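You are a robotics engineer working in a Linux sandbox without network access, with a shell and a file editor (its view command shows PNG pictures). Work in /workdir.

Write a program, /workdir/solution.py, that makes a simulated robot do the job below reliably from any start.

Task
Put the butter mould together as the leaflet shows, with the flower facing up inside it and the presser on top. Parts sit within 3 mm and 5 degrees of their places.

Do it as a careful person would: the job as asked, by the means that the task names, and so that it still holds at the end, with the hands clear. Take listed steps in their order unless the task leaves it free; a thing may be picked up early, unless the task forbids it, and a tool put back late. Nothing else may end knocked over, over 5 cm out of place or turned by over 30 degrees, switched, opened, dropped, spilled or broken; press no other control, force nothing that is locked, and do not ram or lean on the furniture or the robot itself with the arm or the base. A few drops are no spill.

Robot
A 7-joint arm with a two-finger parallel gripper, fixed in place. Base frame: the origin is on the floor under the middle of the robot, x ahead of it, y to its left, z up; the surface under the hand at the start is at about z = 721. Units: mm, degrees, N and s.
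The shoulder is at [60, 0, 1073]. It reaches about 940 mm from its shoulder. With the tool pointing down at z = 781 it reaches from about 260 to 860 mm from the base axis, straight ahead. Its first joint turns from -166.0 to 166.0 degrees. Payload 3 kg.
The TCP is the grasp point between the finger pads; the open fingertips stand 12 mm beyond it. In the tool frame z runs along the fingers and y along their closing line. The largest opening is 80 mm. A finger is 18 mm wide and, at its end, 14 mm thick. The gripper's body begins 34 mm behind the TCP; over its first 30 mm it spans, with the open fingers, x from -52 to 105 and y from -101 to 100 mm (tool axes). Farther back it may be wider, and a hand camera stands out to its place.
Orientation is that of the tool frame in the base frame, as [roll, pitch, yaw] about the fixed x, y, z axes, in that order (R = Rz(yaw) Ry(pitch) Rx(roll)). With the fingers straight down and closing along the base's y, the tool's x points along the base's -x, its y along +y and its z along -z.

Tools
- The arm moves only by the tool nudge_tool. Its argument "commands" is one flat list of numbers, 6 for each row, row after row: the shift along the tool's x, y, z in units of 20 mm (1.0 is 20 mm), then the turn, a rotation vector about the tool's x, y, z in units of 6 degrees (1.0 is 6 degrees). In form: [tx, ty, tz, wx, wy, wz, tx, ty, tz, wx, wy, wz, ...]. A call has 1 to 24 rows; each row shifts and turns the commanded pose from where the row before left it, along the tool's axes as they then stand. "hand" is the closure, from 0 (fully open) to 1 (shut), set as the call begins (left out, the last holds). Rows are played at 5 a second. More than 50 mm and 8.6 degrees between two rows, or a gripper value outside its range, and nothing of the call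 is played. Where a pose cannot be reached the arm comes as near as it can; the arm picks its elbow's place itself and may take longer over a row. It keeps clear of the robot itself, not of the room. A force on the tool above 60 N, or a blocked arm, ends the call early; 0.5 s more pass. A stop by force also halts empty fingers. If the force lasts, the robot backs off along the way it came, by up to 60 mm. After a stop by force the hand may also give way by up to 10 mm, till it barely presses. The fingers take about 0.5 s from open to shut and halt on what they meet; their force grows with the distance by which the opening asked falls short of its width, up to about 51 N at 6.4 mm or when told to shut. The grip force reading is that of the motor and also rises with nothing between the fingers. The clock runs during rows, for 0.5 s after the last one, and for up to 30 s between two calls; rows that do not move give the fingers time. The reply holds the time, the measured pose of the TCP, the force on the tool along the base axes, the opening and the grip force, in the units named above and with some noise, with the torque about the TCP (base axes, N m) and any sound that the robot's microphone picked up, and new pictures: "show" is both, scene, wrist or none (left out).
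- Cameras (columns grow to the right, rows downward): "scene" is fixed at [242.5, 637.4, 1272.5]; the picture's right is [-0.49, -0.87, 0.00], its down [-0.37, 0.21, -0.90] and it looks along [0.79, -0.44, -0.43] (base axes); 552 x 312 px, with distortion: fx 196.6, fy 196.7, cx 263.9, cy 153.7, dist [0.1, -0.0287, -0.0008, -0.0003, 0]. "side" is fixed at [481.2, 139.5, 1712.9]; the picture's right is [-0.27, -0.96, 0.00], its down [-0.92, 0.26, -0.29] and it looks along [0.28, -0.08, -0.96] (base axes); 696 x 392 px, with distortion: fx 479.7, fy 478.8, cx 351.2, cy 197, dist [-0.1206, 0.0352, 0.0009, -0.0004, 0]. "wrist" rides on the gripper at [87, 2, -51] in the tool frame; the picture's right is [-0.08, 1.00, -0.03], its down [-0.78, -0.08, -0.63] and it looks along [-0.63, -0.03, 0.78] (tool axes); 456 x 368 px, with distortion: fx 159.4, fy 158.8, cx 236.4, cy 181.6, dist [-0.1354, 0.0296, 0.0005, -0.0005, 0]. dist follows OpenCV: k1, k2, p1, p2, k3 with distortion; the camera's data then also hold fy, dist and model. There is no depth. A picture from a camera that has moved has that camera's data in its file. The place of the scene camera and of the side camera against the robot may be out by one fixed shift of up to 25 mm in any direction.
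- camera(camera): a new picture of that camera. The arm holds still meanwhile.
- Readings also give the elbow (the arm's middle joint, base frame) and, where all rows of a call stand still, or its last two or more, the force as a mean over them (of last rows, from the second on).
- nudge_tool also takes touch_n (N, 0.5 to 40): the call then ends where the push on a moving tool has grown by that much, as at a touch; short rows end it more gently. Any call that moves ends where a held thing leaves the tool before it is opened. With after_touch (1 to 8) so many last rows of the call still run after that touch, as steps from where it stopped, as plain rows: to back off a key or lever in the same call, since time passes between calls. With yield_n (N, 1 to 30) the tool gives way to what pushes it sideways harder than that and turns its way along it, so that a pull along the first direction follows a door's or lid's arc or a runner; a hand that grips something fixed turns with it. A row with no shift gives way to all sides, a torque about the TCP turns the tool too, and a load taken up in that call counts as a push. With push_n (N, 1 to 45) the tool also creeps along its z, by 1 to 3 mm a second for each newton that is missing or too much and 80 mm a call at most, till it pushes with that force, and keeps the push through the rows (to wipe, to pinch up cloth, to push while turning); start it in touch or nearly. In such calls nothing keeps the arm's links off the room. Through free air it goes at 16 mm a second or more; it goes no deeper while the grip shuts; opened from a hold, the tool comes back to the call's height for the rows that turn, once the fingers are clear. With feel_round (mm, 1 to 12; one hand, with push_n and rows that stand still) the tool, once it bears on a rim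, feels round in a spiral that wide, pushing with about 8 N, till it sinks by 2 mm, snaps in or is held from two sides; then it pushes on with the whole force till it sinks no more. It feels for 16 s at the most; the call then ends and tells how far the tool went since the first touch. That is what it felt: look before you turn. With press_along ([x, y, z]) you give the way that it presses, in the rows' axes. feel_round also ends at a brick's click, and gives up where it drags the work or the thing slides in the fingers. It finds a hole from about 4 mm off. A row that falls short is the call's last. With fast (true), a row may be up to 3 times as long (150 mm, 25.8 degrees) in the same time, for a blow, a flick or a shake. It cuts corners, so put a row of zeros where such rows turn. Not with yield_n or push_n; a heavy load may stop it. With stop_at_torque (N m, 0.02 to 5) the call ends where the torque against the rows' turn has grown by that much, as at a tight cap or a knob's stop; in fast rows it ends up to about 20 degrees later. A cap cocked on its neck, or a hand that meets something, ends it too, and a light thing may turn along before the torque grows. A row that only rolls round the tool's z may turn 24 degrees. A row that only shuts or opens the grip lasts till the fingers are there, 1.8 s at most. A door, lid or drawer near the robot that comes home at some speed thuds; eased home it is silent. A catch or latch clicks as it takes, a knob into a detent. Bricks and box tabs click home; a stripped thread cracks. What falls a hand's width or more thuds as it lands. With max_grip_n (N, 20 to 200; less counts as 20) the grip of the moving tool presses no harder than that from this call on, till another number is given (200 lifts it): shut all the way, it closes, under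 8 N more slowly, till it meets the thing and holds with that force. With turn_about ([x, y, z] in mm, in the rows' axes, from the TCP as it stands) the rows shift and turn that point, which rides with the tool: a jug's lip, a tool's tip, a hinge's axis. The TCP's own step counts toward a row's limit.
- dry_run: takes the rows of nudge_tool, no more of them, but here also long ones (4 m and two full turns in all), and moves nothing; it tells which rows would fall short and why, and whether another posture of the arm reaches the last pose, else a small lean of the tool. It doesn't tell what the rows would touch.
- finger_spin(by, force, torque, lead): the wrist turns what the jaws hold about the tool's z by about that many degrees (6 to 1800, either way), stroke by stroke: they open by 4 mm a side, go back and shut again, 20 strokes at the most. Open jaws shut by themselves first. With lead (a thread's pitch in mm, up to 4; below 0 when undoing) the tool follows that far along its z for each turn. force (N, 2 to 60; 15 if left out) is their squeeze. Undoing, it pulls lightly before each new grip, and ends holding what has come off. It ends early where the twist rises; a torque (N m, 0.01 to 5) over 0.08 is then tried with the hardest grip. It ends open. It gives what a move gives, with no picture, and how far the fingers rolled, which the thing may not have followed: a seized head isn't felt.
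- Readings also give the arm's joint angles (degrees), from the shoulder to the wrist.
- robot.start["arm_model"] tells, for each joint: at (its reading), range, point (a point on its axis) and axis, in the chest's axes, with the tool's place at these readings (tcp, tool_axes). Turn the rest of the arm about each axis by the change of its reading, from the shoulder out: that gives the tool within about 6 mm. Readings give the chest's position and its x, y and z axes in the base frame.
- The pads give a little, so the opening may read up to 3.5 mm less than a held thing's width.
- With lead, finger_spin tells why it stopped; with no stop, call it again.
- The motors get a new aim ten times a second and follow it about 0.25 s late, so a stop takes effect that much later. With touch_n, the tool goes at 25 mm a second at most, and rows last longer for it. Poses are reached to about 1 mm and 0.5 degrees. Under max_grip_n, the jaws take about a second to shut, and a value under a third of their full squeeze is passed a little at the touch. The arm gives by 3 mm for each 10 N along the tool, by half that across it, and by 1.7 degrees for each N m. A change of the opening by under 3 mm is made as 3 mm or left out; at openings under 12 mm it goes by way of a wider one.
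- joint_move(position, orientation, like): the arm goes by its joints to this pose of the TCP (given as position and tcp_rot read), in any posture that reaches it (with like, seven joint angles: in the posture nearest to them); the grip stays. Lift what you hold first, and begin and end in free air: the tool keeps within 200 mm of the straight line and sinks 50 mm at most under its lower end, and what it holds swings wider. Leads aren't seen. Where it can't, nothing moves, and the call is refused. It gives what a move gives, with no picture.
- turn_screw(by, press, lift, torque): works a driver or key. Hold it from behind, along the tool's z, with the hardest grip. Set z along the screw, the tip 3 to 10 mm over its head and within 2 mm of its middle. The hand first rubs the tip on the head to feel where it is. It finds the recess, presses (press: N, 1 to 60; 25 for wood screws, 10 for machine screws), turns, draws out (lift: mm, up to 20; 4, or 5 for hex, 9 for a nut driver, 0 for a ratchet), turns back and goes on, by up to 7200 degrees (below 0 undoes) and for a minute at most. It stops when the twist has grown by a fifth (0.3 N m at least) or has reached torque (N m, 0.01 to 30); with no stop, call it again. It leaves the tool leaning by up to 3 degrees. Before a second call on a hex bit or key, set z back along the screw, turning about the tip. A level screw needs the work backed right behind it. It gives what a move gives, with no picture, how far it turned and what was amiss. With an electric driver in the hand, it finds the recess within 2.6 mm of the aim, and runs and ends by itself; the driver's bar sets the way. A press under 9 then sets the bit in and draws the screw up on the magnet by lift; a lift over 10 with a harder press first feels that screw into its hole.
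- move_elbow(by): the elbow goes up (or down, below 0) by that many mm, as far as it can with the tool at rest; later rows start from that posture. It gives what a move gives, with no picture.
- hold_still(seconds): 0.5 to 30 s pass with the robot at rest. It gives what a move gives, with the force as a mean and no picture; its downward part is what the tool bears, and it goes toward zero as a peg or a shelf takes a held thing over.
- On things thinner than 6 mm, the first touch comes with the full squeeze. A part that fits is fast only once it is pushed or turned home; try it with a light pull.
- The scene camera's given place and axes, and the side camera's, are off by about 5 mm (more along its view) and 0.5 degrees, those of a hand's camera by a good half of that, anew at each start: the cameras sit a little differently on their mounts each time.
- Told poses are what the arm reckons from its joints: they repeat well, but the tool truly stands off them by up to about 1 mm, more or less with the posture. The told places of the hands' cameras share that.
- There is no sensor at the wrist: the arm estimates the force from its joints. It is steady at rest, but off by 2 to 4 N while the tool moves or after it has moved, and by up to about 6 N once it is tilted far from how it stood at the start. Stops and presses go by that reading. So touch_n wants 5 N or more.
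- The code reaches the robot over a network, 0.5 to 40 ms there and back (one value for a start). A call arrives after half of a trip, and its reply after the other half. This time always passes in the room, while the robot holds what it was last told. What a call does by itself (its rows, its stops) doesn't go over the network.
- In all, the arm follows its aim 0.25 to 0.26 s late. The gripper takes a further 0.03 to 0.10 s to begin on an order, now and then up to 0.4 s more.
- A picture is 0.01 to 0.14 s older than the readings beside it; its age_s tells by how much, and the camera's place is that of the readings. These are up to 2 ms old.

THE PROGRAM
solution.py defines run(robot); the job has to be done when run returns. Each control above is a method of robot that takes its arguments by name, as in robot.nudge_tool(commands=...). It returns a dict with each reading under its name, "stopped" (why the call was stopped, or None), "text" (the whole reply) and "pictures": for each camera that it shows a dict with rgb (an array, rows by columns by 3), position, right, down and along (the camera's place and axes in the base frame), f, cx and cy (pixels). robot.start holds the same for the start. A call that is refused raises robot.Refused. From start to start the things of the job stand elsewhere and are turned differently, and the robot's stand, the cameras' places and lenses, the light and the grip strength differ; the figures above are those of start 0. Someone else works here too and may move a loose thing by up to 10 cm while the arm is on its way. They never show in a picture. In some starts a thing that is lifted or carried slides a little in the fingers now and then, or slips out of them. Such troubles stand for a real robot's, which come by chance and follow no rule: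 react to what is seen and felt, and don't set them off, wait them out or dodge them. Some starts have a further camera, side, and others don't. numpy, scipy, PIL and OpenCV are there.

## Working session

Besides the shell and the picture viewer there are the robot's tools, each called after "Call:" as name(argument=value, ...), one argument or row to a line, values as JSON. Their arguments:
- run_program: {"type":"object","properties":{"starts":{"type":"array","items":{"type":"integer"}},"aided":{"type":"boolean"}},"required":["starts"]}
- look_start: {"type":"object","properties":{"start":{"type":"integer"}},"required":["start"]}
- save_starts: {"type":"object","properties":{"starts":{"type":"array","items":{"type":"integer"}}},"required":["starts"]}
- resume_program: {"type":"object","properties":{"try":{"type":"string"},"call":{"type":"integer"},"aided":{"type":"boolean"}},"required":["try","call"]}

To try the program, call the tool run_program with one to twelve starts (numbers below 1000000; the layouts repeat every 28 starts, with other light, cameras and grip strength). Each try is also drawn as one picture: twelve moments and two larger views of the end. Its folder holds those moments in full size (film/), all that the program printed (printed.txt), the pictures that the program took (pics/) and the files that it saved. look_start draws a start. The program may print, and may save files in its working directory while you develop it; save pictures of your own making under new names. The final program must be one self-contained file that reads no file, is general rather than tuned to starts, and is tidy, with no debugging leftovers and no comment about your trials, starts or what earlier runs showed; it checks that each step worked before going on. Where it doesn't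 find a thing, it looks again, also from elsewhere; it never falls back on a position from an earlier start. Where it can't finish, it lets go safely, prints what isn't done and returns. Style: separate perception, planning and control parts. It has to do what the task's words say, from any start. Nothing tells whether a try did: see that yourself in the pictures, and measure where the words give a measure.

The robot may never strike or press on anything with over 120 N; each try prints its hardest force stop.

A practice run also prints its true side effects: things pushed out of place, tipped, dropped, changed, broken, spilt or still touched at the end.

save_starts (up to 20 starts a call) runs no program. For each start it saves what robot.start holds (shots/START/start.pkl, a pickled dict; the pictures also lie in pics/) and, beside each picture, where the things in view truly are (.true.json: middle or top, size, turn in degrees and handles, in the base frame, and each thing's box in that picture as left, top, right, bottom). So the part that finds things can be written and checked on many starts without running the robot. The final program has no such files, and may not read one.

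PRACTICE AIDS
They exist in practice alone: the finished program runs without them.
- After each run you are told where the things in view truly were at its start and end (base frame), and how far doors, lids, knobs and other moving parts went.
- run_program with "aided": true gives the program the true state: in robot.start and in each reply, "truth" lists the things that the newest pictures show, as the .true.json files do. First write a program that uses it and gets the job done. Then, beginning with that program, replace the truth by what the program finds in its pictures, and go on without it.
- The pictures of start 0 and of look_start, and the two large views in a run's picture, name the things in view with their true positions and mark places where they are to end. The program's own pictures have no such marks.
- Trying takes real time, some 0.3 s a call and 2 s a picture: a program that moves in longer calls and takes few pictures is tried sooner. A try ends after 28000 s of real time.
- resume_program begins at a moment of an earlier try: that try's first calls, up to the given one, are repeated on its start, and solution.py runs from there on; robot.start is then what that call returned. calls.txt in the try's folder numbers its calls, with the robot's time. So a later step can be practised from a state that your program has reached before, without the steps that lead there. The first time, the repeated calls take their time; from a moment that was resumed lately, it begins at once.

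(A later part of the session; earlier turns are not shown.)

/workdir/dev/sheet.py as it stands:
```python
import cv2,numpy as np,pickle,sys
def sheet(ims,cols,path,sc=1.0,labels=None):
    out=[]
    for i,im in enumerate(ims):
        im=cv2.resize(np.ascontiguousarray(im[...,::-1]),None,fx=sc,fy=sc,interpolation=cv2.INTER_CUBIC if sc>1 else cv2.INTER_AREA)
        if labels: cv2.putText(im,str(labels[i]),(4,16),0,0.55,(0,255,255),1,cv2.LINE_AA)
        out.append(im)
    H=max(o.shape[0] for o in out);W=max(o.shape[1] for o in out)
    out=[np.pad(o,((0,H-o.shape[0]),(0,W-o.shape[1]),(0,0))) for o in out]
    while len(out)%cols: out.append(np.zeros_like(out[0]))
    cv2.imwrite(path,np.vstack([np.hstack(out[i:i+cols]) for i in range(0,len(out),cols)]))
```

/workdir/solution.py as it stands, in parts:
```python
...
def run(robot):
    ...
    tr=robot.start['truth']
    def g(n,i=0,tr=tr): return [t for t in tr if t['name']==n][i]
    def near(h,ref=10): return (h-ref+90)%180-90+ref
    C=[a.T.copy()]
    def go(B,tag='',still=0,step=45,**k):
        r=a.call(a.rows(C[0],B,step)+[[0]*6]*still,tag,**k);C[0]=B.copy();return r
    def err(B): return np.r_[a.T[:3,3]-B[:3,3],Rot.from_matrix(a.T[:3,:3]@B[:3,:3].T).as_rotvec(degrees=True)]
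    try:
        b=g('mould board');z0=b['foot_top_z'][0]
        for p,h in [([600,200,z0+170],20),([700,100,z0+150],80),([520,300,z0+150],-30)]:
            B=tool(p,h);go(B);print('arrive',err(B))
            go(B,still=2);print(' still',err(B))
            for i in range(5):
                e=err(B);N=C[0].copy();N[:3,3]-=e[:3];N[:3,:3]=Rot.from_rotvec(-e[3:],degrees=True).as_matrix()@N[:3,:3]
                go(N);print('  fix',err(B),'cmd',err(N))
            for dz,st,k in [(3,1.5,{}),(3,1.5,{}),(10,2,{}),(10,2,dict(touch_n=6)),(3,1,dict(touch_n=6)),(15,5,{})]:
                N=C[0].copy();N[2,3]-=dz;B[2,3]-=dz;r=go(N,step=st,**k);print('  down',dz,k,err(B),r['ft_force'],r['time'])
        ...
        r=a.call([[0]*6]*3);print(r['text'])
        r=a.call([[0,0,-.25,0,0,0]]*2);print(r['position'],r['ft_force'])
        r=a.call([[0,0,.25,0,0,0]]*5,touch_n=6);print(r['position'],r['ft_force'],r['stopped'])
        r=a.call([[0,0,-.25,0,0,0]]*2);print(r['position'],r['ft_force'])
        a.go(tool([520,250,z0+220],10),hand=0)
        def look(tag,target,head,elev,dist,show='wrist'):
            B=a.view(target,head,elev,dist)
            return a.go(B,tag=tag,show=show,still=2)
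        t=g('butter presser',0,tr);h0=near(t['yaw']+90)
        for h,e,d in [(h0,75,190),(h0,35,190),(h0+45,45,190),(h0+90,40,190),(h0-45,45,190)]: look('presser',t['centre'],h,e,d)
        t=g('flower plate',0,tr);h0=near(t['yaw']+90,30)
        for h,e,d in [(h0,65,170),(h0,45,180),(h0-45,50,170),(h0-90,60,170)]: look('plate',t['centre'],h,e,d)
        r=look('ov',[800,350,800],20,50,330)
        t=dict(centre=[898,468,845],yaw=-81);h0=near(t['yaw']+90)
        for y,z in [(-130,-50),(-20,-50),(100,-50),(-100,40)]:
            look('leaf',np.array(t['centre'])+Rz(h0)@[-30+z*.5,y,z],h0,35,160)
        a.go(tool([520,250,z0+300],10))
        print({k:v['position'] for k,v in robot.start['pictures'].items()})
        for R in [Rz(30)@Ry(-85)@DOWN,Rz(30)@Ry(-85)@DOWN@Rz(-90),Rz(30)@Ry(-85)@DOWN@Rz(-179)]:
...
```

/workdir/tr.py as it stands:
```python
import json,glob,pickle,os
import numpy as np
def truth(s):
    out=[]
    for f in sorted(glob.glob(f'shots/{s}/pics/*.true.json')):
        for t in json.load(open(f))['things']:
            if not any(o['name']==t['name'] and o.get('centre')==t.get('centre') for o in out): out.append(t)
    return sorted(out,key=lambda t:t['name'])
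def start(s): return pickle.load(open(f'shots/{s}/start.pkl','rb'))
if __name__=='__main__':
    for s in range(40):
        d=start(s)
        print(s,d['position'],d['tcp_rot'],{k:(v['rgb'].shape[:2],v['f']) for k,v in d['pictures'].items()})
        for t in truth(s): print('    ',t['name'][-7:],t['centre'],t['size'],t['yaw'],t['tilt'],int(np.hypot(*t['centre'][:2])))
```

View /workdir/v/a.png

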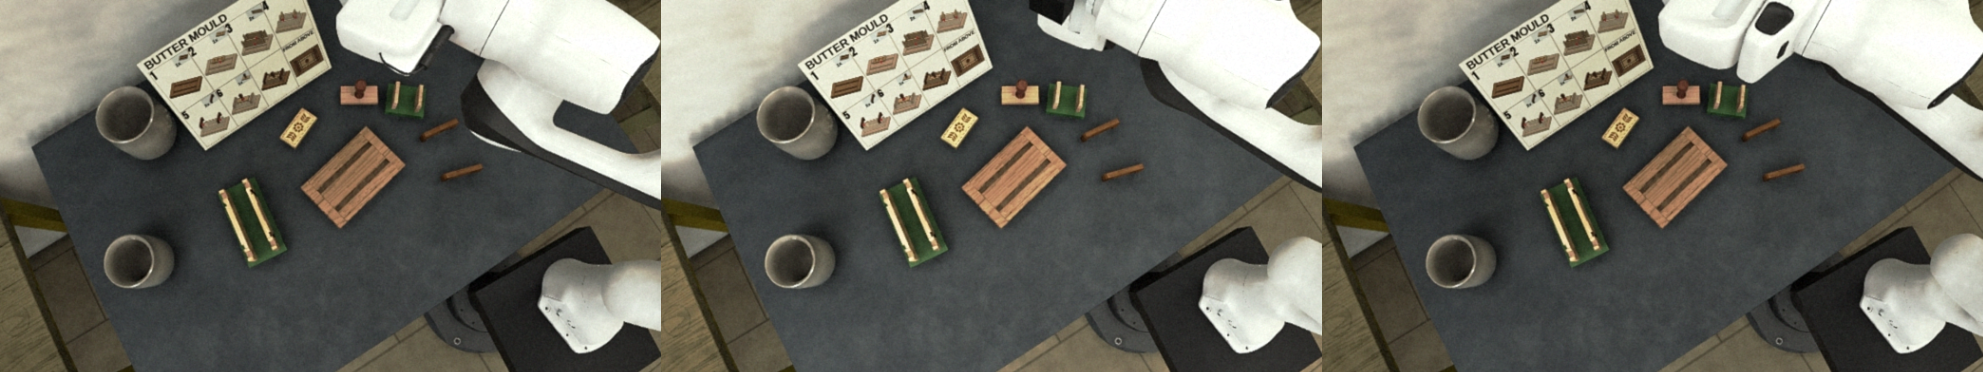

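View /workdir/v/b.png

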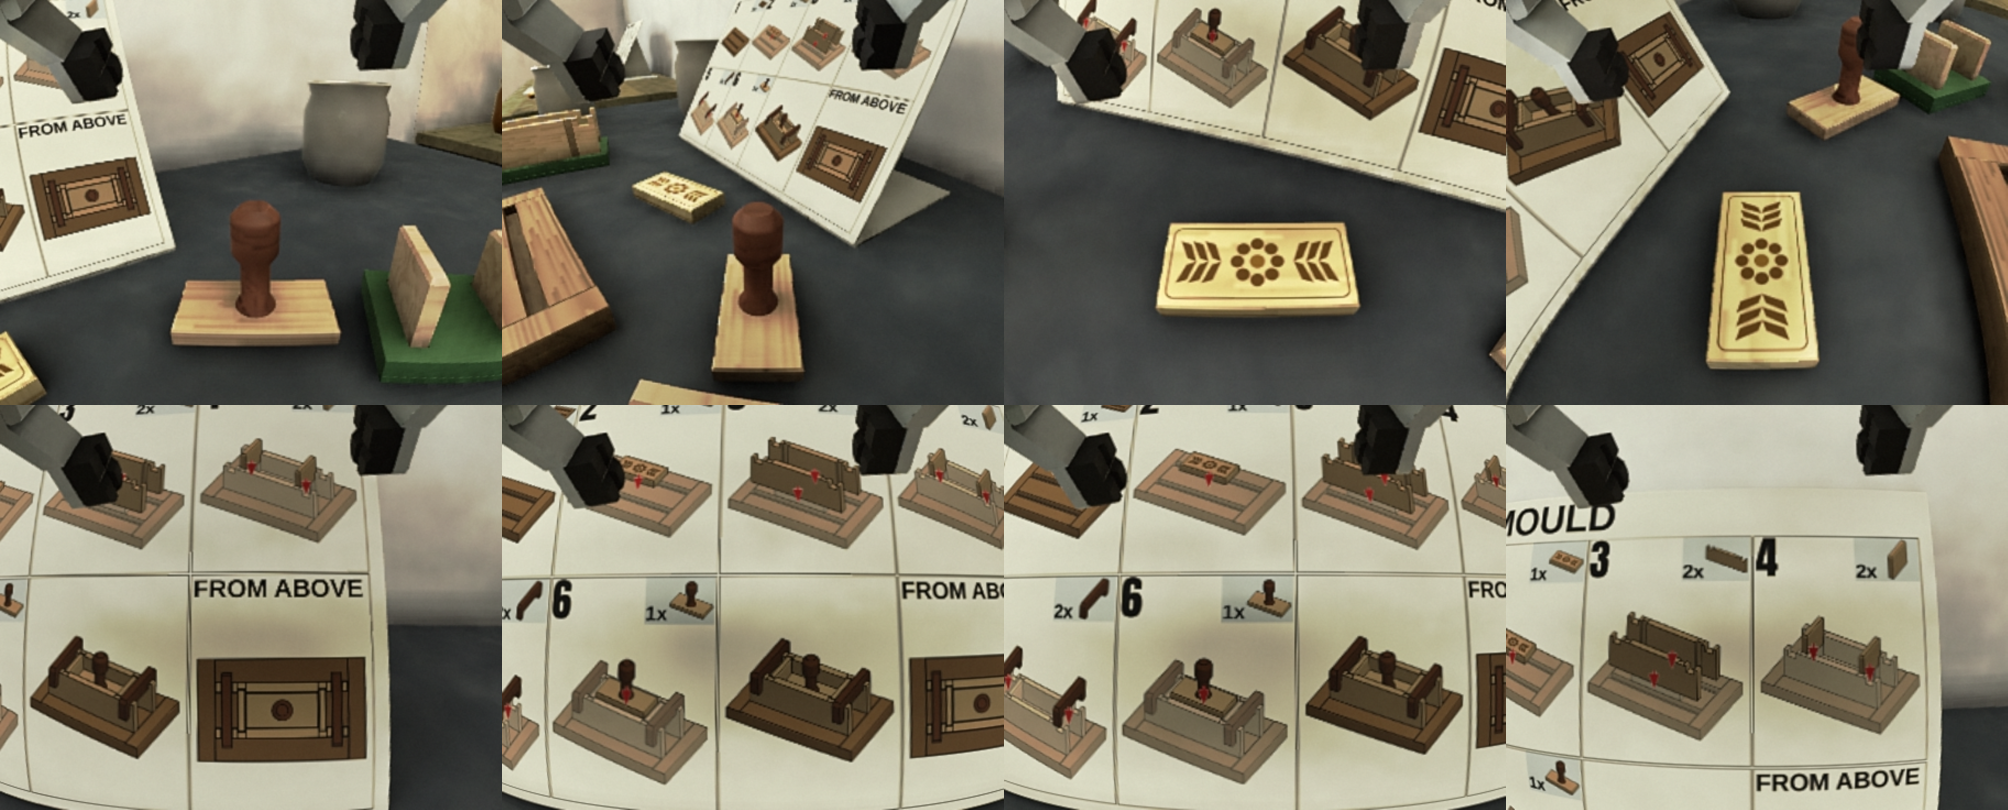

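```bash
mkdir -p /workdir/src; cd /workdir/src; cat > 00_head.py <<'E'
"""Puts the butter mould together in the leaflet's order: flower plate, sides, ends, yokes, presser.

Perception fits models of the parts to the wrist camera's pictures, planning chooses grips, views
and paths that are in reach and clear of things, and control moves the arm and checks each step.
Lengths are in mm and angles in degrees; poses are 4 x 4 matrices in the base frame.
"""
import itertools

import cv2
import numpy as np
from scipy.optimize import least_squares, minimize
from scipy.spatial import ConvexHull
from scipy.spatial.transform import Rotation

# ======================================================================================
# Geometry
# ======================================================================================

X, Y, Z = np.eye(3)


def shift(x=0.0, y=0.0, z=0.0):
    pose = np.eye(4)
    pose[:3, 3] = x, y, z
    return pose


def turn(vector):
    """The pose that turns by a rotation vector."""
    pose = np.eye(4)
    pose[:3, :3] = cv2.Rodrigues(np.radians(np.asarray(vector, float)))[0]
    return pose


def turn_of(pose):
    return Rotation.from_matrix(pose[:3, :3]).as_rotvec(degrees=True)


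def inverse(pose):
    back = np.eye(4)
    back[:3, :3] = pose[:3, :3].T
    back[:3, 3] = -pose[:3, 3] @ pose[:3, :3]
    return back


def apply(pose, points):
    return np.asarray(points, float) @ pose[:3, :3].T + pose[:3, 3]


def twist(six):
    """The pose of a shift and a rotation vector."""
    return shift(*six[:3]) @ turn(six[3:])


def raised(pose, by):
    return shift(z=by) @ pose


def unit(vectors):
    return vectors / (np.linalg.norm(vectors, axis=-1, keepdims=True) + 1e-12)


def bearing(vector):
    return np.degrees(np.arctan2(vector[1], vector[0]))


def direction(angle):
    return np.array([np.cos(np.radians(angle)), np.sin(np.radians(angle)), 0.0])


def wrap(angle):
    return (angle + 180) % 360 - 180


def angle_between(a, b):
    return np.degrees(np.arccos(np.clip(a @ b, -1, 1)))


def swing(a, b):
    """The rotation vector of the least turn that takes direction a to direction b."""
    return unit(np.cross(a, b)) * angle_between(a, b)


def apart(a, b):
    """The distance and the angle between two poses."""
    return np.linalg.norm(a[:3, 3] - b[:3, 3]), np.linalg.norm(turn_of(inverse(a) @ b))


def grid(*axes):
    return np.stack(np.meshgrid(*axes, indexing="ij"), -1).reshape(-1, len(axes)).astype(float)


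def steps(reach, step):
    count = int(round(reach / step))
    return np.arange(-count, count + 1) * step


class Solid:
    """A convex piece of a shape."""

    def __init__(self, corners, colour="wood"):
        self.corners, self.colour = np.asarray(corners, float), colour
        self.hull = ConvexHull(self.corners)
        self.planes = np.unique(self.hull.equations.round(5) + 0.0, axis=0)

    def distance(self, points):
        """About how far the points lie outside; negative inside."""
        return (self.planes[:, :3] @ points.T + self.planes[:, 3:]).max(0)

    def edges(self):
        """Each edge's two ends, and the normals of its two faces."""
        normals = self.hull.equations[:, :3]
        for i, neighbours in enumerate(self.hull.neighbors):
            for k, j in enumerate(neighbours):
                if i < j and normals[i] @ normals[j] < 0.9999:
                    yield *self.corners[np.delete(self.hull.simplices[i], k)], normals[i], normals[j]

    def hides(self, eye, points):
        """Which of the points lie behind this piece, seen from the eye."""
        at_eye = (self.planes[:, :3] @ eye + self.planes[:, 3])[:, None]
        at_point = self.planes[:, :3] @ points.T + self.planes[:, 3:]
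        crossing = at_eye / (at_eye - at_point + 1e-12)
        enters = np.where(at_eye >= at_point, crossing, 0).max(0)
        leaves = np.where(at_eye < at_point, crossing, 1).min(0)
        return np.maximum(enters, 0) < np.minimum(leaves, 1)


class Shape:
    """A union of convex pieces, with points spread along its true edges and over its faces."""

    EDGE_STEP = 2.5

    def __init__(self, solids, face_step=6.0):
        self.solids = solids
        corners = np.vstack([s.corners for s in solids])
        self.low, self.high = corners.min(0), corners.max(0)
        self.corners = corners[ConvexHull(corners).vertices]
        edges = np.vstack([self._along(*edge) for s in solids for edge in s.edges()])
        self.points, self.tangents, self.normals_a, self.normals_b = np.split(edges, 4, axis=1)
        faces = [self._over(s, face_step) for s in solids]
        self.skin, self.skin_normals = np.split(np.vstack(faces), 2, axis=1)
        self.skin_colours = np.concatenate([[s.colour] * len(f) for s, f in zip(solids, faces)])

    def distance(self, points):
        return np.min([s.distance(points) for s in self.solids], axis=0)

    def _along(self, start, end, a, b):
        count = max(1, int(round(np.linalg.norm(end - start) / self.EDGE_STEP)))
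        points = start + np.outer((np.arange(count) + 0.5) / count, end - start)
        free = np.ones(count, bool)
        for own, other in ((a, b), (b, a)):
            beyond = unit(other - own * (own @ other))
            free &= self.distance(points + 0.3 * beyond - 0.01 * own) > 0
        return np.hstack([points, np.tile(np.r_[unit(end - start), a, b], (count, 1))])[free]

    def _over(self, solid, step):
        rows = []
        for plane in solid.planes:
            normal = plane[:3]
            corners = solid.corners[np.abs(solid.corners @ normal + plane[3]) < 0.02]
            across = unit(np.cross(normal, np.eye(3)[np.argmin(np.abs(normal))]))
            axes = np.array([across, np.cross(normal, across)])
            flat = corners @ axes.T
            counts = np.maximum(1, np.round(np.ptp(flat, axis=0) / step))
            share = grid(*[(np.arange(n) + 0.5) / n for n in counts])
            points = (flat.min(0) + share * np.ptp(flat, axis=0)) @ axes - normal * plane[3]
            points = points[(solid.distance(points) < 0.05) & (self.distance(points + 0.2 * normal) > 0.1)]
            rows.append(np.hstack([points, np.tile(normal, (len(points), 1))]))
        return np.vstack(rows)


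def box(xs, ys, zs, colour="wood"):
    return Solid(grid(xs, ys, zs), colour)


def slab(outline, half):
    """A convex outline in x and z, with a thickness along y."""
    return [(x, y, z) for x, z in outline for y in (-half, half)]


def lathe(profile, sides=20):
    """A convex profile of radius and height, turned about z."""
    return [r * direction(a) + z * Z for r, z in profile for a in np.arange(sides) * 360 / sides]

E
cat > 10_kit.py <<'E'

# ======================================================================================
# The kit and the hand. A part's frame lies in its middle, x along it and z up. All of the
# kit shares one size factor, which is measured.
# ======================================================================================

PAR = dict(sx=91, sy=31, sw=7, sd=10, g0=49, g1=61, gd=5, n0=66, n1=82, nd=12, ec=2.5, yi=38, yl=14, yc=4, yf=2,
           pt=12, kr=13, k0=54, k1=74, kt=7, sr=9, ry=30, rw=7)


def slotted(length, width, height, slot_length, slot_y, slot_width, depth, colour):
    """A block with two slots along it."""
    x, y, top = length / 2, width / 2, height / 2
    inner, outer, end, upper = slot_y - slot_width / 2, slot_y + slot_width / 2, slot_length / 2, (top - depth, top)
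    solids = [box((-x, x), (-y, y), (-top, top - depth), colour), box((-end, end), (-inner, inner), upper, colour)]
    for s in (-1, 1):
        solids += [box((-end, end), (s * outer, s * y), upper, colour), box((s * end, s * x), (-y, y), upper, colour)]
    return Shape(solids, 8.0)


def side_shape():
    """A board with a notch near each end, and two upright grooves in its +y face."""
    p = PAR
    solids = [box((-p['g0'], p['g0']), (-6, 6), (-33, 33))]
    for s in (-1, 1):
        solids += [box((s * p['g0'], s * p['g1']), (-6, 6 - p['gd']), (-33, 33)), box((s * p['g1'], s * p['n0']), (-6, 6), (-33, 33)),
                   box((s * p['n0'], s * p['n1']), (-6, 6), (-33, 33 - p['nd'])), box((s * p['n1'], s * 90), (-6, 6), (-33, 33))]
    return Shape(solids)


def end_shape():
    c = PAR['ec']
    return Shape([Solid(slab([(a * x, b * z) for a in (-1, 1) for b in (-1, 1) for x, z in ((29, 28 - c), (29 - c, 28))], 5))])


def yoke_shape():
    p = PAR
    l = -21 + p['yl']
    bar = [(s * x, z) for s in (-1, 1) for x, z in ((51, l), (51, 21 - p['yc']), (51 - p['yc'], 21))]
    leg = ((p['yi'], l), (51, l), (51, -21 + p['yf']), (51 - p['yf'], -21), (p['yi'] + p['yf'], -21), (p['yi'], -21 + p['yf']))
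    return Shape([Solid(slab(o, 7), "brown") for o in (bar, leg, [(-x, z) for x, z in leg])], 5.0)


def presser_shape():
    p = PAR
    t = -41 + p['pt']
    return Shape([box((-49, 49), (-24, 24), (-41, t)),
                  Solid(lathe([(p['sr'], t), (p['sr'], p['k0'] - 45)]), "brown"),
                  Solid(lathe([(p['sr'], p['k0'] - 45), (p['kr'], p['k0'] - 41), (p['kr'], p['k1'] - 41), (p['kt'], 41)]), "brown")])


MAKE = {
    "board": lambda: slotted(230, 140, 22, 2 * PAR['sx'], PAR['sy'], 2 * PAR['sw'], PAR['sd'], "wood"),
    "long stand": lambda: slotted(200, 100, 18, 182, 30, 14, 12, "green"),
    "short stand": lambda: slotted(80, 100, 18, 60, 30, 12, 12, "green"),
    "plate": lambda: Shape([box((-49, 49), (-24, 24), (-8, 8))]),
    "side": side_shape,
    "end": end_shape,
    "yoke": yoke_shape,
    "presser": presser_shape,
}
SHAPES = {k: f() for k, f in MAKE.items()}

FINGERTIP = 12.0
PALM = box((-36, 36), (-104, 104), (-110, -34))


def finger_solids(gap):
    """The two fingers in the tool frame."""
    tip = [(x, y, z) for x in (-9, 9) for y, z in ((0, FINGERTIP), (14, FINGERTIP), (0, -8), (16, -8))]
    root = [(x, y, z) for x in (-11, 11) for y, z in ((0, -8), (16, -8), (0, -36), (28, -26), (28, -36))]
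    return [Solid([(x, s * (y + gap / 2), z) for x, y, z in piece]) for s in (-1, 1) for piece in (tip, root)]


class Body:
    """A thing of the kit. Its pose is in the base frame, or in the tool frame while it is held."""

    def __init__(self, kind, pose, size):
        self.kind, self.shape, self.pose, self.size = kind, SHAPES[kind], pose, size
        self.held = False

    def at(self, pose):
        return Body(self.kind, pose, self.size)

    def pose_in(self, view):
        return view.tool @ self.pose if self.held else self.pose

    @property
    def middle(self):
        return self.pose[:3, 3]

    @property
    def half(self):
        return self.shape.high * self.size

    def corners(self):
        return apply(self.pose, self.shape.corners * self.size)

    def cloud(self):
        """Points all over its surface."""
        return apply(self.pose, np.vstack([self.shape.points[::2], self.shape.skin]) * self.size)

    def distance(self, points):
        return self.shape.distance(apply(inverse(self.pose), points) / self.size) * self.size

E
cat > 20_view.py <<'E'

# ======================================================================================
# Perception
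# ======================================================================================

def tool_pose(reply):
    pose = shift(*reply["position"])
    pose[:3, :3] = Rotation.from_euler("xyz", reply["tcp_rot"], degrees=True).as_matrix()
    return pose


def camera_pose(picture):
    pose = shift(*picture["position"])
    axes = np.column_stack([picture["right"], picture["down"], picture["along"]])
    pose[:3, :3] = Rotation.from_matrix(axes).as_matrix()
    return pose


def sample(image, pixels):
    """The image's values between its pixels."""
    flat = np.asarray(pixels, np.float32).reshape(-1, 2)
    rows = np.resize(flat, (len(flat) // 1024 + 1, 1024, 2))
    values = cv2.remap(image, rows, None, cv2.INTER_LINEAR, borderMode=cv2.BORDER_REPLICATE)
    return values.reshape((-1,) + image.shape[2:])[:len(flat)].reshape(pixels.shape[:-1] + image.shape[2:])


class Lens:
    """The wrist camera: its optics, its told place on the tool, and how far it truly sits from that."""

    def __init__(self, reply):
        picture = reply["pictures"]["wrist"]
        self.focal = np.array([picture["f"], picture.get("fy", picture["f"])])
        self.centre = np.array([picture["cx"], picture["cy"]])
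        self.distortion = np.asarray(picture.get("dist", np.zeros(5)), float)
        self.extent = np.array(picture["rgb"].shape[1::-1])
        self.told = inverse(tool_pose(reply)) @ camera_pose(picture)
        self.error = np.eye(4)
        pixels = np.stack(np.meshgrid(*map(np.arange, self.extent)), -1)
        flat = (pixels - self.centre) / self.focal
        for _ in range(40):
            flat = np.clip(flat + 0.5 * (pixels - self._distort(flat)) / self.focal, -3, 3)
        self.rays = np.dstack([flat, np.ones(flat.shape[:2])])
        solved = np.linalg.norm(pixels - self._distort(flat), axis=-1) < 0.5
        self.widest = min(np.linalg.norm(flat[solved], axis=-1).max(), 1.7)

    @property
    def mount(self):
        return self.told @ self.error

    def _distort(self, flat):
        k1, k2, p1, p2, k3 = self.distortion
        x, y = flat[..., 0], flat[..., 1]
        r = x * x + y * y
        gain = 1 + r * (k1 + r * (k2 + r * k3))
        bent = np.stack([x * gain + 2 * p1 * x * y + p2 * (r + 2 * x * x),
                         y * gain + 2 * p2 * x * y + p1 * (r + 2 * y * y)], -1)
        return bent * self.focal + self.centre

    def project(self, points):
        """The pixels of points in the camera's frame, and which of them are in the picture."""
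        flat = np.clip(points[..., :2] / np.maximum(points[..., 2:], 1.0), -3, 3)
        pixels = self._distort(flat)
        inside = ((pixels > 2) & (pixels < self.extent - 3)).all(-1)
        return pixels, inside & (points[..., 2] > 10) & ((flat ** 2).sum(-1) < self.widest ** 2)


class View:
    """A wrist picture, with where the hand was."""

    def __init__(self, reply, lens):
        picture = reply["pictures"]["wrist"]
        self.lens, self.tool, self.told = lens, tool_pose(reply), camera_pose(picture)
        self.rgb = cv2.GaussianBlur(np.asarray(picture["rgb"], np.float32), (0, 0), 0.5)
        self.hand = finger_solids(reply["finger_gap"]) + [PALM]

    @property
    def camera(self):
        return self.told @ self.lens.error

    @property
    def eye(self):
        return self.camera[:3, 3]

    def project(self, points):
        return self.lens.project(apply(inverse(self.camera), points))

    def hidden(self, points, bodies):
        """Which of the points lie behind the hand or behind one of the bodies."""
        hidden = np.zeros(len(points), bool)
        eye, rays = self.eye, unit(points - self.eye)
        to_tool = inverse(self.tool)
        for solid in self.hand:
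            hidden |= solid.hides(apply(to_tool, eye), apply(to_tool, points))
        for body in bodies:
            pose = body.pose_in(self)
            way = pose[:3, 3] - eye
            near = np.flatnonzero(~hidden & (way @ way - (rays @ way) ** 2 < body.half @ body.half))
            if len(near):
                local = apply(inverse(pose), np.vstack([eye, points[near]])) / body.size
                for solid in body.shape.solids:
                    hidden[near] |= solid.hides(local[0], local[1:])
        return hidden


class Outline:
    """The edges of a body that a view should show, and where the view does show them."""

    def __init__(self, view, body, bodies):
        self.view, self.body = view, body
        shape, pose = body.shape, body.pose_in(view)
        to_eye = unit(apply(inverse(pose), view.eye) - shape.points * body.size)
        a, b = (to_eye * shape.normals_a).sum(1), (to_eye * shape.normals_b).sum(1)
        sharp = (shape.normals_a * shape.normals_b).sum(1) < 0.75
        rim = a * b < 0
        index = np.flatnonzero(rim | (sharp & (a > 0)))
        proud = apply(pose, shape.points[index] * body.size + 0.1 * (shape.normals_a + shape.normals_b)[index])
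        shown = view.project(proud)[1]
        shown[shown] = ~view.hidden(proud[shown], [body] + [o for o in bodies if o is not body])
        index = index[shown]
        self.points, self.rim = shape.points[index], rim[index]
        pixels = self.pixels()
        along = view.project(apply(pose, (self.points + shape.tangents[index]) * body.size))[0] - pixels
        self.normals = unit(along) @ np.array([[0.0, 1.0], [-1.0, 0.0]])
        self.worth = np.minimum(np.linalg.norm(along, axis=1), 1.5) * np.where(self.rim, 1.0, 0.5)
        self.worth *= self._distinctness(pixels, along)
        self.found, self.contrast = pixels, np.zeros(len(pixels))

    def _distinctness(self, pixels, along):
        """Less than 1 where another edge runs so close beside that the two blur into one."""
        if not len(pixels):
            return 1.0
        way = pixels[None] - pixels[:, None]
        across = np.abs(np.einsum("ijk,ik->ij", way, self.normals))
        level = np.abs(np.einsum("ijk,ik->ij", way, unit(along))) < 1.3 * np.linalg.norm(along, axis=1)[:, None]
        beside = level & (across < 2.6) & (np.abs(self.normals @ self.normals.T) > 0.9)
        return 1 / (1 + (np.where(beside, across, 0).max(1) / np.where(self.rim, 1.0, 0.4)) ** 2)

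    def pixels(self):
        return self.view.project(apply(self.body.pose_in(self.view), self.points * self.body.size))[0]

    def measure(self, reach):
        """Looks across each edge, so many pixels far, for the likeliest step in colour."""
        pixels, offsets = self.pixels(), steps(reach + 1.5, 0.5)
        line = pixels[:, None] + offsets[:, None] * self.normals[:, None]
        along = self.normals[:, None, ::-1] * (1, -1)
        colours = sum(sample(self.view.rgb, line + k * along) for k in (-1, 0, 1)) / 3
        slope = np.linalg.norm(colours[:, 3:] - colours[:, :-3], axis=-1) / 1.5
        offsets = (offsets[3:] + offsets[:-3]) / 2
        contrast = slope / (np.linalg.norm(colours[:, 3:] + colours[:, :-3], axis=-1) / 2 + 40)
        peak = (slope[:, 1:-1] >= slope[:, :-2]) & (slope[:, 1:-1] > slope[:, 2:])
        merit = peak * np.minimum(contrast[:, 1:-1], 0.3) * np.exp(-(offsets[1:-1] / reach) ** 2)
        row, best = np.arange(len(pixels)), merit.argmax(1) + 1
        before, here, after = slope[row, best - 1], slope[row, best], slope[row, best + 1]
        fine = np.clip(0.5 * (after - before) / (2 * here - before - after + 1e-6), -0.5, 0.5)
        self.found = pixels + (offsets[best] + 0.5 * fine)[:, None] * self.normals
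        self.contrast = contrast[row, best] * peak[row, best - 1]

    def misses(self):
        return ((self.found - self.pixels()) * self.normals).sum(1)

    def slopes(self):
        """The edge points in the base frame, and by how many pixels each moves across its edge per mm."""
        points = apply(self.body.pose_in(self.view), self.points * self.body.size)
        moved = self.view.project(points[:, None] + 0.01 * np.eye(3))[0] - self.view.project(points)[0][:, None]
        return points, np.einsum("ijk,ik->ij", moved, self.normals) / 0.01


def effect(frame, points, slopes):
    """How the edge points move in the picture with each shift along, and turn about, a frame's axes."""
    slopes = slopes @ frame[:3, :3]
    return np.hstack([slopes, np.radians(np.cross(apply(inverse(frame), points), slopes))])


def trust(outline, misses, reach):
    """The weight of each measured edge point."""
    return outline.worth * np.clip(outline.contrast / 0.12, 0, 1) ** 2 / (1 + (misses / (0.3 * reach)) ** 2) ** 2


def fit(views, group, bodies, freedom, reaches=(4, 3, 2, 1.5, 1.5), pivot=np.eye(4)):
    """Moves a group of bodies as one until its edges lie on those in the views.

    freedom says how far the first body may be off: three shifts and three turns, in its frame moved by pivot.
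    """
    total, outlines, stale = np.zeros(6), [], True
    prior = np.diag(1 / np.square(freedom))
    for reach in reaches:
        if stale:
            outlines, drawn = [Outline(v, b, bodies) for v in views for b in group], total.copy()
            outlines = [o for o in outlines if len(o.points)]
        for outline in outlines:
            outline.measure(reach)
        for _ in range(2):
            normal, pull = prior.copy(), -prior @ total
            for outline in outlines:
                rows, misses = effect(group[0].pose_in(outline.view) @ pivot, *outline.slopes()), outline.misses()
                weighted = rows.T * trust(outline, misses, reach)
                normal, pull = normal + weighted @ rows, pull + weighted @ misses
            step = np.linalg.solve(normal, pull)
            frame = group[0].pose @ pivot
            for body in group:
                body.pose = frame @ twist(step) @ inverse(frame) @ body.pose
            total += step
        stale = np.abs(total - drawn).max() > 1


def calibrate(views, bodies, reaches=(6, 4, 3, 2, 1.5, 1.5)):
    """Fits the camera's true mount, the kit's size, the table's height and the upright bodies' places together."""
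    lens, count = views[0].lens, len(bodies)
    freedom = np.r_[[3, 3, 3, 0.4, 0.4, 0.4], 0.05, 20, [20, 20, 10] * count, [0.3, 0.3, 0.3, 0.04, 0.04, 0.04] * len(views)]
    prior, total = np.diag(1 / np.square(freedom)), np.zeros(len(freedom))
    for reach in reaches:
        outlines = [(i, j, Outline(v, b, bodies)) for i, v in enumerate(views) for j, b in enumerate(bodies)]
        outlines = [entry for entry in outlines if len(entry[2].points)]
        for _, _, outline in outlines:
            outline.measure(reach)
        for _ in range(2):
            normal, pull = prior.copy(), -prior @ total
            for i, j, outline in outlines:
                (points, slopes), misses = outline.slopes(), outline.misses()
                growth = ((points - bodies[j].middle + bodies[j].half[2] * Z) * slopes).sum(1)
                rows = np.column_stack([-effect(views[i].camera, points, slopes), growth, slopes[:, 2],
                                        effect(bodies[j].pose, points, slopes)[:, (0, 1, 5)],
                                        -effect(views[i].tool, points, slopes)])
                own = np.r_[0:8, 8 + 3 * j + np.arange(3), 8 + 3 * count + 6 * i + np.arange(6)]
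                weighted = rows.T * trust(outline, misses, reach)
                normal[np.ix_(own, own)] += weighted @ rows
                pull[own] += weighted @ misses
            step = np.linalg.solve(normal, pull)
            total += step
            lens.error = lens.error @ twist(step[:6])
            for body, (x, y, yaw) in zip(bodies, step[8:8 + 3 * count].reshape(-1, 3)):
                body.pose = raised(body.pose @ shift(x, y) @ turn(yaw * Z), step[7] + step[6] * body.half[2])
                body.size *= 1 + step[6]
            for view, six in zip(views, step[8 + 3 * count:].reshape(-1, 6)):
                view.told = view.tool @ twist(six) @ inverse(view.tool) @ view.told
    return total


def agreement(views, body, bodies):
    """The share of a body's edges that the views show where they should be; None if too few are in sight."""
    seen = due = 0.0
    for view in views:
        outline = Outline(view, body, bodies)
        if len(outline.points):
            outline.measure(2)
            worth = outline.worth * np.where(outline.rim, 1.0, 0.5)
            seen += worth @ ((np.abs(outline.misses()) < 1.2) & (outline.contrast > 0.045))
            due += worth.sum()
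    return seen / due if due > 6 else None

E
cd /workdir; cat > dev/tools.py <<'E'
import sys,glob,pickle,types,os,json
import numpy as np,cv2
sys.path.insert(0,'/workdir/dev');sys.path.insert(0,'/workdir')
from sheet import sheet
np.set_printoptions(precision=2,suppress=True,linewidth=200)
def source(): return ''.join(open(f).read() for f in sorted(glob.glob('/workdir/src/*.py')))
open('/workdir/dev/S.py.%d'%os.getpid(),'w').write(source());os.replace('/workdir/dev/S.py.%d'%os.getpid(),'/workdir/dev/S.py')
sys.dont_write_bytecode=True
import S
from S import *
NAMES={'mould board':('board',0),'mould side':('side',0),'mould end':('end',90),'mould yoke':('yoke',90),'flower plate':('plate',0),'butter presser':('presser',0),'long drying stand':('long stand',0),'short drying stand':('short stand',90)}
def from_truth(tr):
    b=[t for t in tr if t['name']=='mould board'][0];s=b['size'][0]/230;z=b['foot_top_z'][0]
    out=[]
    for t in tr:
        if t['name'] in NAMES and 'stand' not in t['name']:
            k,a=NAMES[t['name']]
            out.append(Body(k,shift(*t['centre'][:2],z+SHAPES[k].high[2]*s+(6*s if k in('side','end') else 0))@turn((t['yaw']+a)*Z),s))
    for k,n in(('side','long stand'),('end','short stand')):
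        p=[o for o in out if o.kind==k]
        if len(p)==2:
            T=p[0].pose.copy();T[:3,3]=(p[0].middle+p[1].middle)/2;T[2,3]=z+9*s;out.append(Body(n,T,s))
    return out
def load(n): return pickle.load(open(glob.glob(f'/workdir/runs/{n:03d}_*/log.pkl')[0],'rb'))
def overlay(v,bodies,k=2,show=None,found=False):
    im=cv2.resize(np.clip(v.rgb,0,255).astype(np.uint8),None,fx=k,fy=k,interpolation=cv2.INTER_CUBIC)
    for b in (show or bodies):
        o=Outline(v,b,bodies)
        if not len(o.points): continue
        o.measure(2);ok=(np.abs(o.misses())<1.2)&(o.contrast>0.045)
        for p,g in zip(o.pixels(),ok):
            cv2.circle(im,tuple(int(round(x*16)) for x in (p+.5)*k-.5),12,(0,255,255) if g else (255,0,255),-1,cv2.LINE_AA,4)
    return im
E
cat > dev/dims.py <<'E'
from tools import *
import time
A=load(4);B=load(5)
R=[A[i] for i in range(1,14)]+[r for r in B if r.get('tag') in('presser','plate')]
lens=Lens(A[0]);V=[View(r,lens) for r in R];bodies=from_truth(A[0]['truth'])
t=time.time();tot=calibrate(V[:6],bodies,(8,6,4,3));tot=calibrate(V,bodies);print(time.time()-t)
print(lens.error[:3,3],turn_of(lens.error),bodies[0].size,bodies[0].middle[2]-bodies[0].half[2]);print(tot[8+3*len(bodies):].reshape(-1,6).std(0))
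for b in bodies: print(b.kind,b.middle,bearing(b.pose[:,0]).round(2),agreement(V,b,bodies))
pickle.dump((V,bodies),open('/workdir/dev/cal23.pkl','wb'))
sheet([overlay(V[i],bodies) for i in (11,12,14,16)],2,'/workdir/v/a.png')
E
python3 dev/dims.py
```

```text
4.044560670852661
[-0.86  2.33  3.75] [-0.07 -0.18  0.23] 0.9868302189852044 719.6194509537011
[0.22 0.15 0.29 0.01 0.01 0.01]
board [544.63 344.54 730.47] 107.07 0.9373508873183619
side [562.75 587.14 758.16] 178.72 0.6585383206263828
end [679.97 153.47 753.22] 145.37 0.873131113359071
yoke [552.23  94.43 740.34] -91.34 0.839502361296921
side [556.49 646.94 758.16] -1.32 0.8733264235114497
end [645.74 105.07 753.22] 145.37 0.9708699117722638
yoke [430.06  98.9  740.34] -101.78 0.8537093477121501
plate [721.12 410.75 727.51] -61.73 0.860176739144758
presser [733.33 229.13 760.08] -116.29 0.6849782197136666
long stand [556.78 616.68 728.5 ] 178.73 0.7508294621209246
short stand [662.85 129.61 728.5 ] 145.08 0.8559537840319444
```

View /workdir/v/a.png

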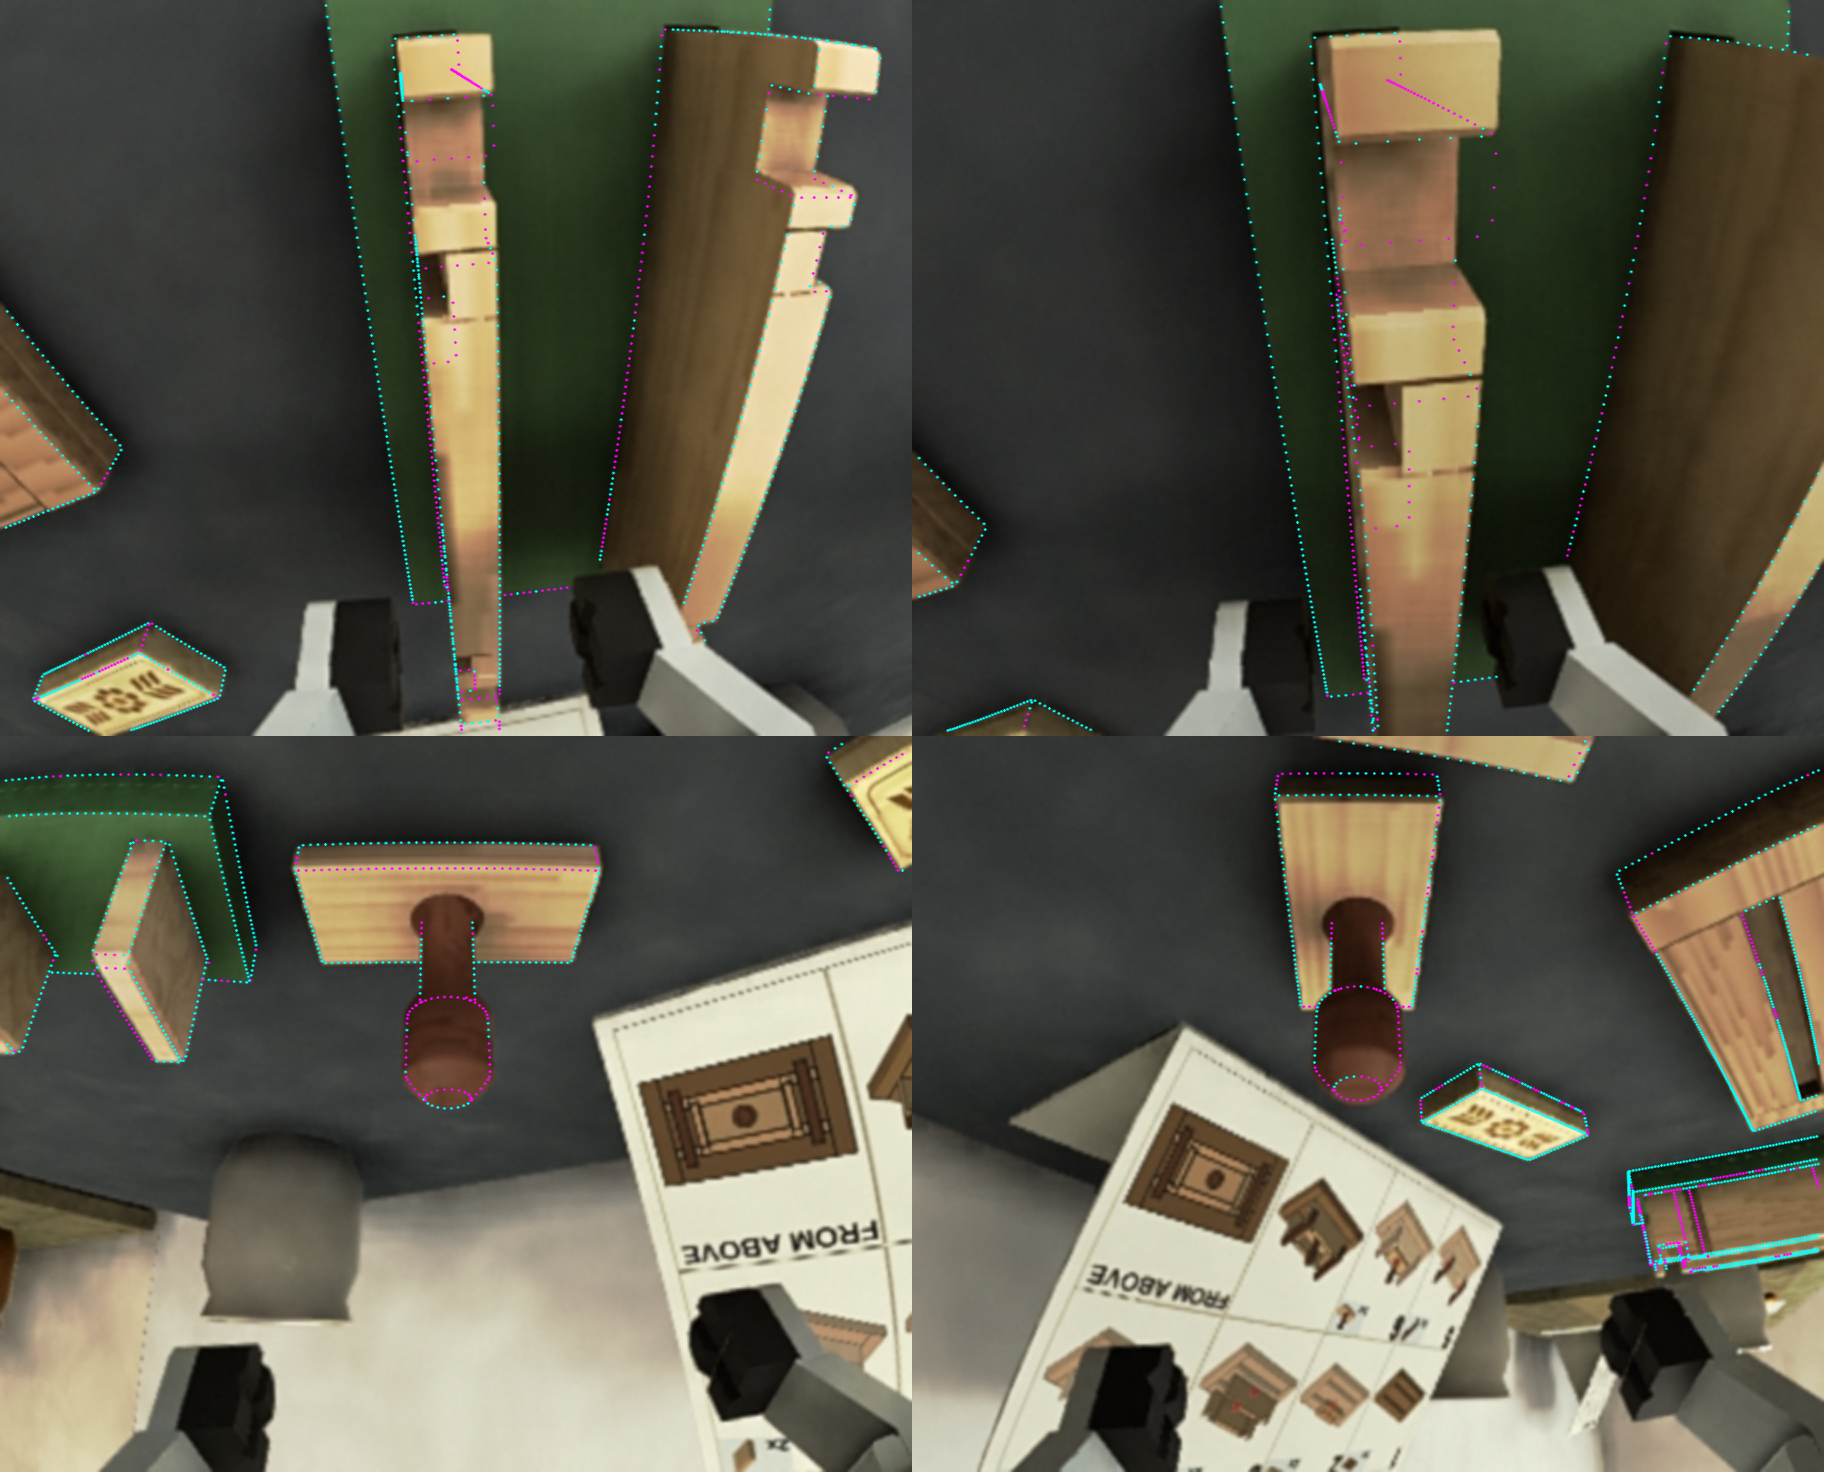

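```bash
cd /workdir; python3 - <<'E'
from tr import *
N={'mould board':(230,140,22),'mould side':(180,12,66),'mould end':(10,58,56),'mould yoke':(14,102,42),'flower plate':(98,48,16),'butter presser':(98,48,82),'long drying stand':(200,100,18),'short drying stand':(100,80,18)}
o=[]
for s in range(28):
    lo,hi=0,9
    for t in truth(s):
        if t['name'] in N:
            for a,b in zip(t['size'],N[t['name']]): lo=max(lo,(a-.5)/b);hi=min(hi,(a+.5)/b)
    o.append(f'{s}:{lo:.4f}-{hi:.4f}')
print(' '.join(o))
E
cat > dev/faces.py <<'E'
from tools import *
def key(kind,n,d):
    n=n.copy();n[0]=abs(n[0])
    if kind!='side': n[1]=abs(n[1])
    if kind=='presser' and min(n[0],n[1])>0.01: n=np.array([np.hypot(n[0],n[1]),9,n[2]])
    return (kind,)+tuple(float(x)+0.0 for x in n.round(2))+(round(float(d),1),)
def faces(sets,reach=2.5):
    """sets: list of (views,bodies,free6). Joint linear solve for face offsets."""
    idx={};sig=[]
    def col(k,s):
        if k not in idx: idx[k]=len(sig);sig.append(s)
        return idx[k]
    rows=[];ms=[];ws=[]
    for si,(V,bodies,use,free) in enumerate(sets):
      for i,v in enumerate(V):
        for j,b in enumerate(use):
            o=Outline(v,b,bodies)
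            if not len(o.points): continue
            o.measure(reach);P,G=o.slopes();m=o.misses()
            sh=b.shape;ii=[np.argmin(((sh.points-p)**2).sum(1)) for p in o.points]
            T=b.pose_in(v)
            ec=-effect(v.camera,P,G);eb=effect(T,P,G);et=-effect(v.tool,P,G)
            pol=np.sign((sample(v.rgb,o.found+1.5*o.normals)-sample(v.rgb,o.found-1.5*o.normals)).sum(1))
            w=o.worth*np.clip(o.contrast/.12,0,1)**2
            for q,k in enumerate(ii):
                a,c=sh.normals_a[k],sh.normals_b[k];D=np.linalg.pinv(np.array([a,c]));g=G[q]@T[:3,:3]@D*b.size
                r={}
                for n,gg in((a,g[0]),(c,g[1])):
                    d=n@sh.points[k];outer=np.abs(n).max()>.999 and abs(d-np.abs(n)@sh.high)<.01
                    cc=col(key(b.kind,n,d),0.02 if outer else 2);r[cc]=r.get(cc,0)+gg
                for u in range(6):
                    r[col(('cam',id(v.lens),u),3 if u<3 else .4)]=ec[q,u]
                    r[col(('v',si,i,u),.3 if u<3 else .04)]=et[q,u]
                    if u in(0,1,5) or free: r[col(('b',si,j,u),5)]=eb[q,u]
                r[col(('z',si),5)]=G[q,2];r[col(('bias',id(v.lens)),1)]=pol[q]
                rows.append(r);ms.append(m[q]);ws.append(w[q])
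    import scipy.sparse as sp
    A=sp.csr_matrix(([x for r in rows for x in r.values()],([i for i,r in enumerate(rows) for _ in r],[c for r in rows for c in r])))
    ms=np.array(ms);ws=np.array(ws);x=np.zeros(len(sig))
    for c in(2,1.5,1,.7,.5,.5,.5):
        W=ws/(1+((ms-A@x)/c)**2)**2
        H=(A.T@sp.diags(W)@A).toarray()+np.diag(1/np.square(sig));x=np.linalg.solve(H,A.T@(W*ms))
    sd=np.sqrt(np.diag(np.linalg.inv(H)))
    print('rms',np.sqrt((W*(ms-A@x)**2).sum()/W.sum()))
    for k in sorted(idx,key=str):
        if k[0] not in('v','b') and sd[idx[k]]<.6 and sig[idx[k]]>.05: print(k,'%.2f +- %.2f'%(x[idx[k]],sd[idx[k]]))
    return idx,x
if __name__=='__main__':
    V,bodies=pickle.load(open('/workdir/dev/cal23.pkl','rb'))
    for b in bodies: b.shape=SHAPES[b.kind];b.size=0.9937;b.pose[2,3]=719.3+b.half[2]+(6*b.size if b.kind in('side','end') else 0)
    bodies[1].pose[0,3]=555.8
    faces([(V,bodies,bodies,False)],3)
E
python3 dev/faces.py
```

```text
0:0.9393-0.9397 1:0.9329-0.9337 2:0.9265-0.9271 3:0.9479-0.9500 4:0.9306-0.9318 5:0.9528-0.9536 6:0.9773-0.9804 7:0.9239-0.9250 8:0.9761-0.9773 9:0.9951-0.9964 10:0.9643-0.9650 11:0.9695-0.9717 12:0.9439-0.9450 13:0.9587-0.9607 14:0.9250-0.9265 15:0.9750-0.9750 16:0.9951-0.9964 17:0.9722-0.9725 18:0.9405-0.9413 19:0.9657-0.9674 20:0.9978-1.0022 21:0.9559-0.9569 22:0.9978-1.0022 23:0.9935-0.9938 24:0.9479-0.9500 25:0.9732-0.9741 26:0.9318-0.9321 27:0.9722-0.9725
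rms 0.24452426153885265
('bias', 139786293211024) 0.13 +- 0.02
('board', 0.0, 1.0, 0.0, -38.0) -0.35 +- 0.04
('board', 0.0, 1.0, 0.0, 24.0) -0.07 +- 0.03
('board', 1.0, 0.0, 0.0, -91.0) -0.61 +- 0.10
('cam', 139786293211024, 0) 0.36 +- 0.13
('cam', 139786293211024, 1) -0.39 +- 0.21
('cam', 139786293211024, 2) -0.09 +- 0.22
('cam', 139786293211024, 3) -0.01 +- 0.02
('cam', 139786293211024, 4) -0.03 +- 0.02
('cam', 139786293211024, 5) -0.05 +- 0.02
('end', 0.71, 0.0, 0.71, 38.5) 0.52 +- 0.14
('long stand', 0.0, 1.0, 0.0, -37.0) 0.90 +- 0.06
('long stand', 0.0, 1.0, 0.0, 23.0) 0.39 +- 0.10
('long stand', 1.0, 0.0, 0.0, -91.0) 0.10 +- 0.27
('presser', 0.0, 0.0, 1.0, -29.0) 0.75 +- 0.10
('presser', 0.71, 9.0, -0.7, -0.0) 0.96 +- 0.17
('presser', 0.8, 9.0, 0.6, 30.0) 1.04 +- 0.11
('presser', 1.0, 9.0, 0.0, 12.8) 0.76 +- 0.07
('presser', 1.0, 9.0, 0.0, 8.9) -0.15 +- 0.07
('short stand', 0.0, 1.0, 0.0, -36.0) 0.35 +- 0.12
('short stand', 0.0, 1.0, 0.0, 24.0) 0.56 +- 0.14
('short stand', 1.0, 0.0, 0.0, -30.0) -0.07 +- 0.26
('side', 0.0, 0.0, 1.0, 21.0) 0.02 +- 0.16
('side', 0.0, 1.0, 0.0, 1.0) 0.65 +- 0.08
('side', 1.0, 0.0, 0.0, -61.0) 0.36 +- 0.14
('side', 1.0, 0.0, 0.0, -82.0) -0.48 +- 0.09
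('side', 1.0, 0.0, 0.0, 49.0) 0.72 +- 0.18
('side', 1.0, 0.0, 0.0, 66.0) 1.35 +- 0.11
('yoke', 0.0, 0.0, -1.0, 7.0) -3.32 +- 0.39
('yoke', 0.71, 0.0, -0.71, -13.4) -0.42 +- 0.59
('yoke', 0.71, 0.0, -0.71, 49.5) -0.82 +- 0.32
('yoke', 0.71, 0.0, 0.71, 48.1) -0.90 +- 0.21
('z', 0) -0.74 +- 0.28
```

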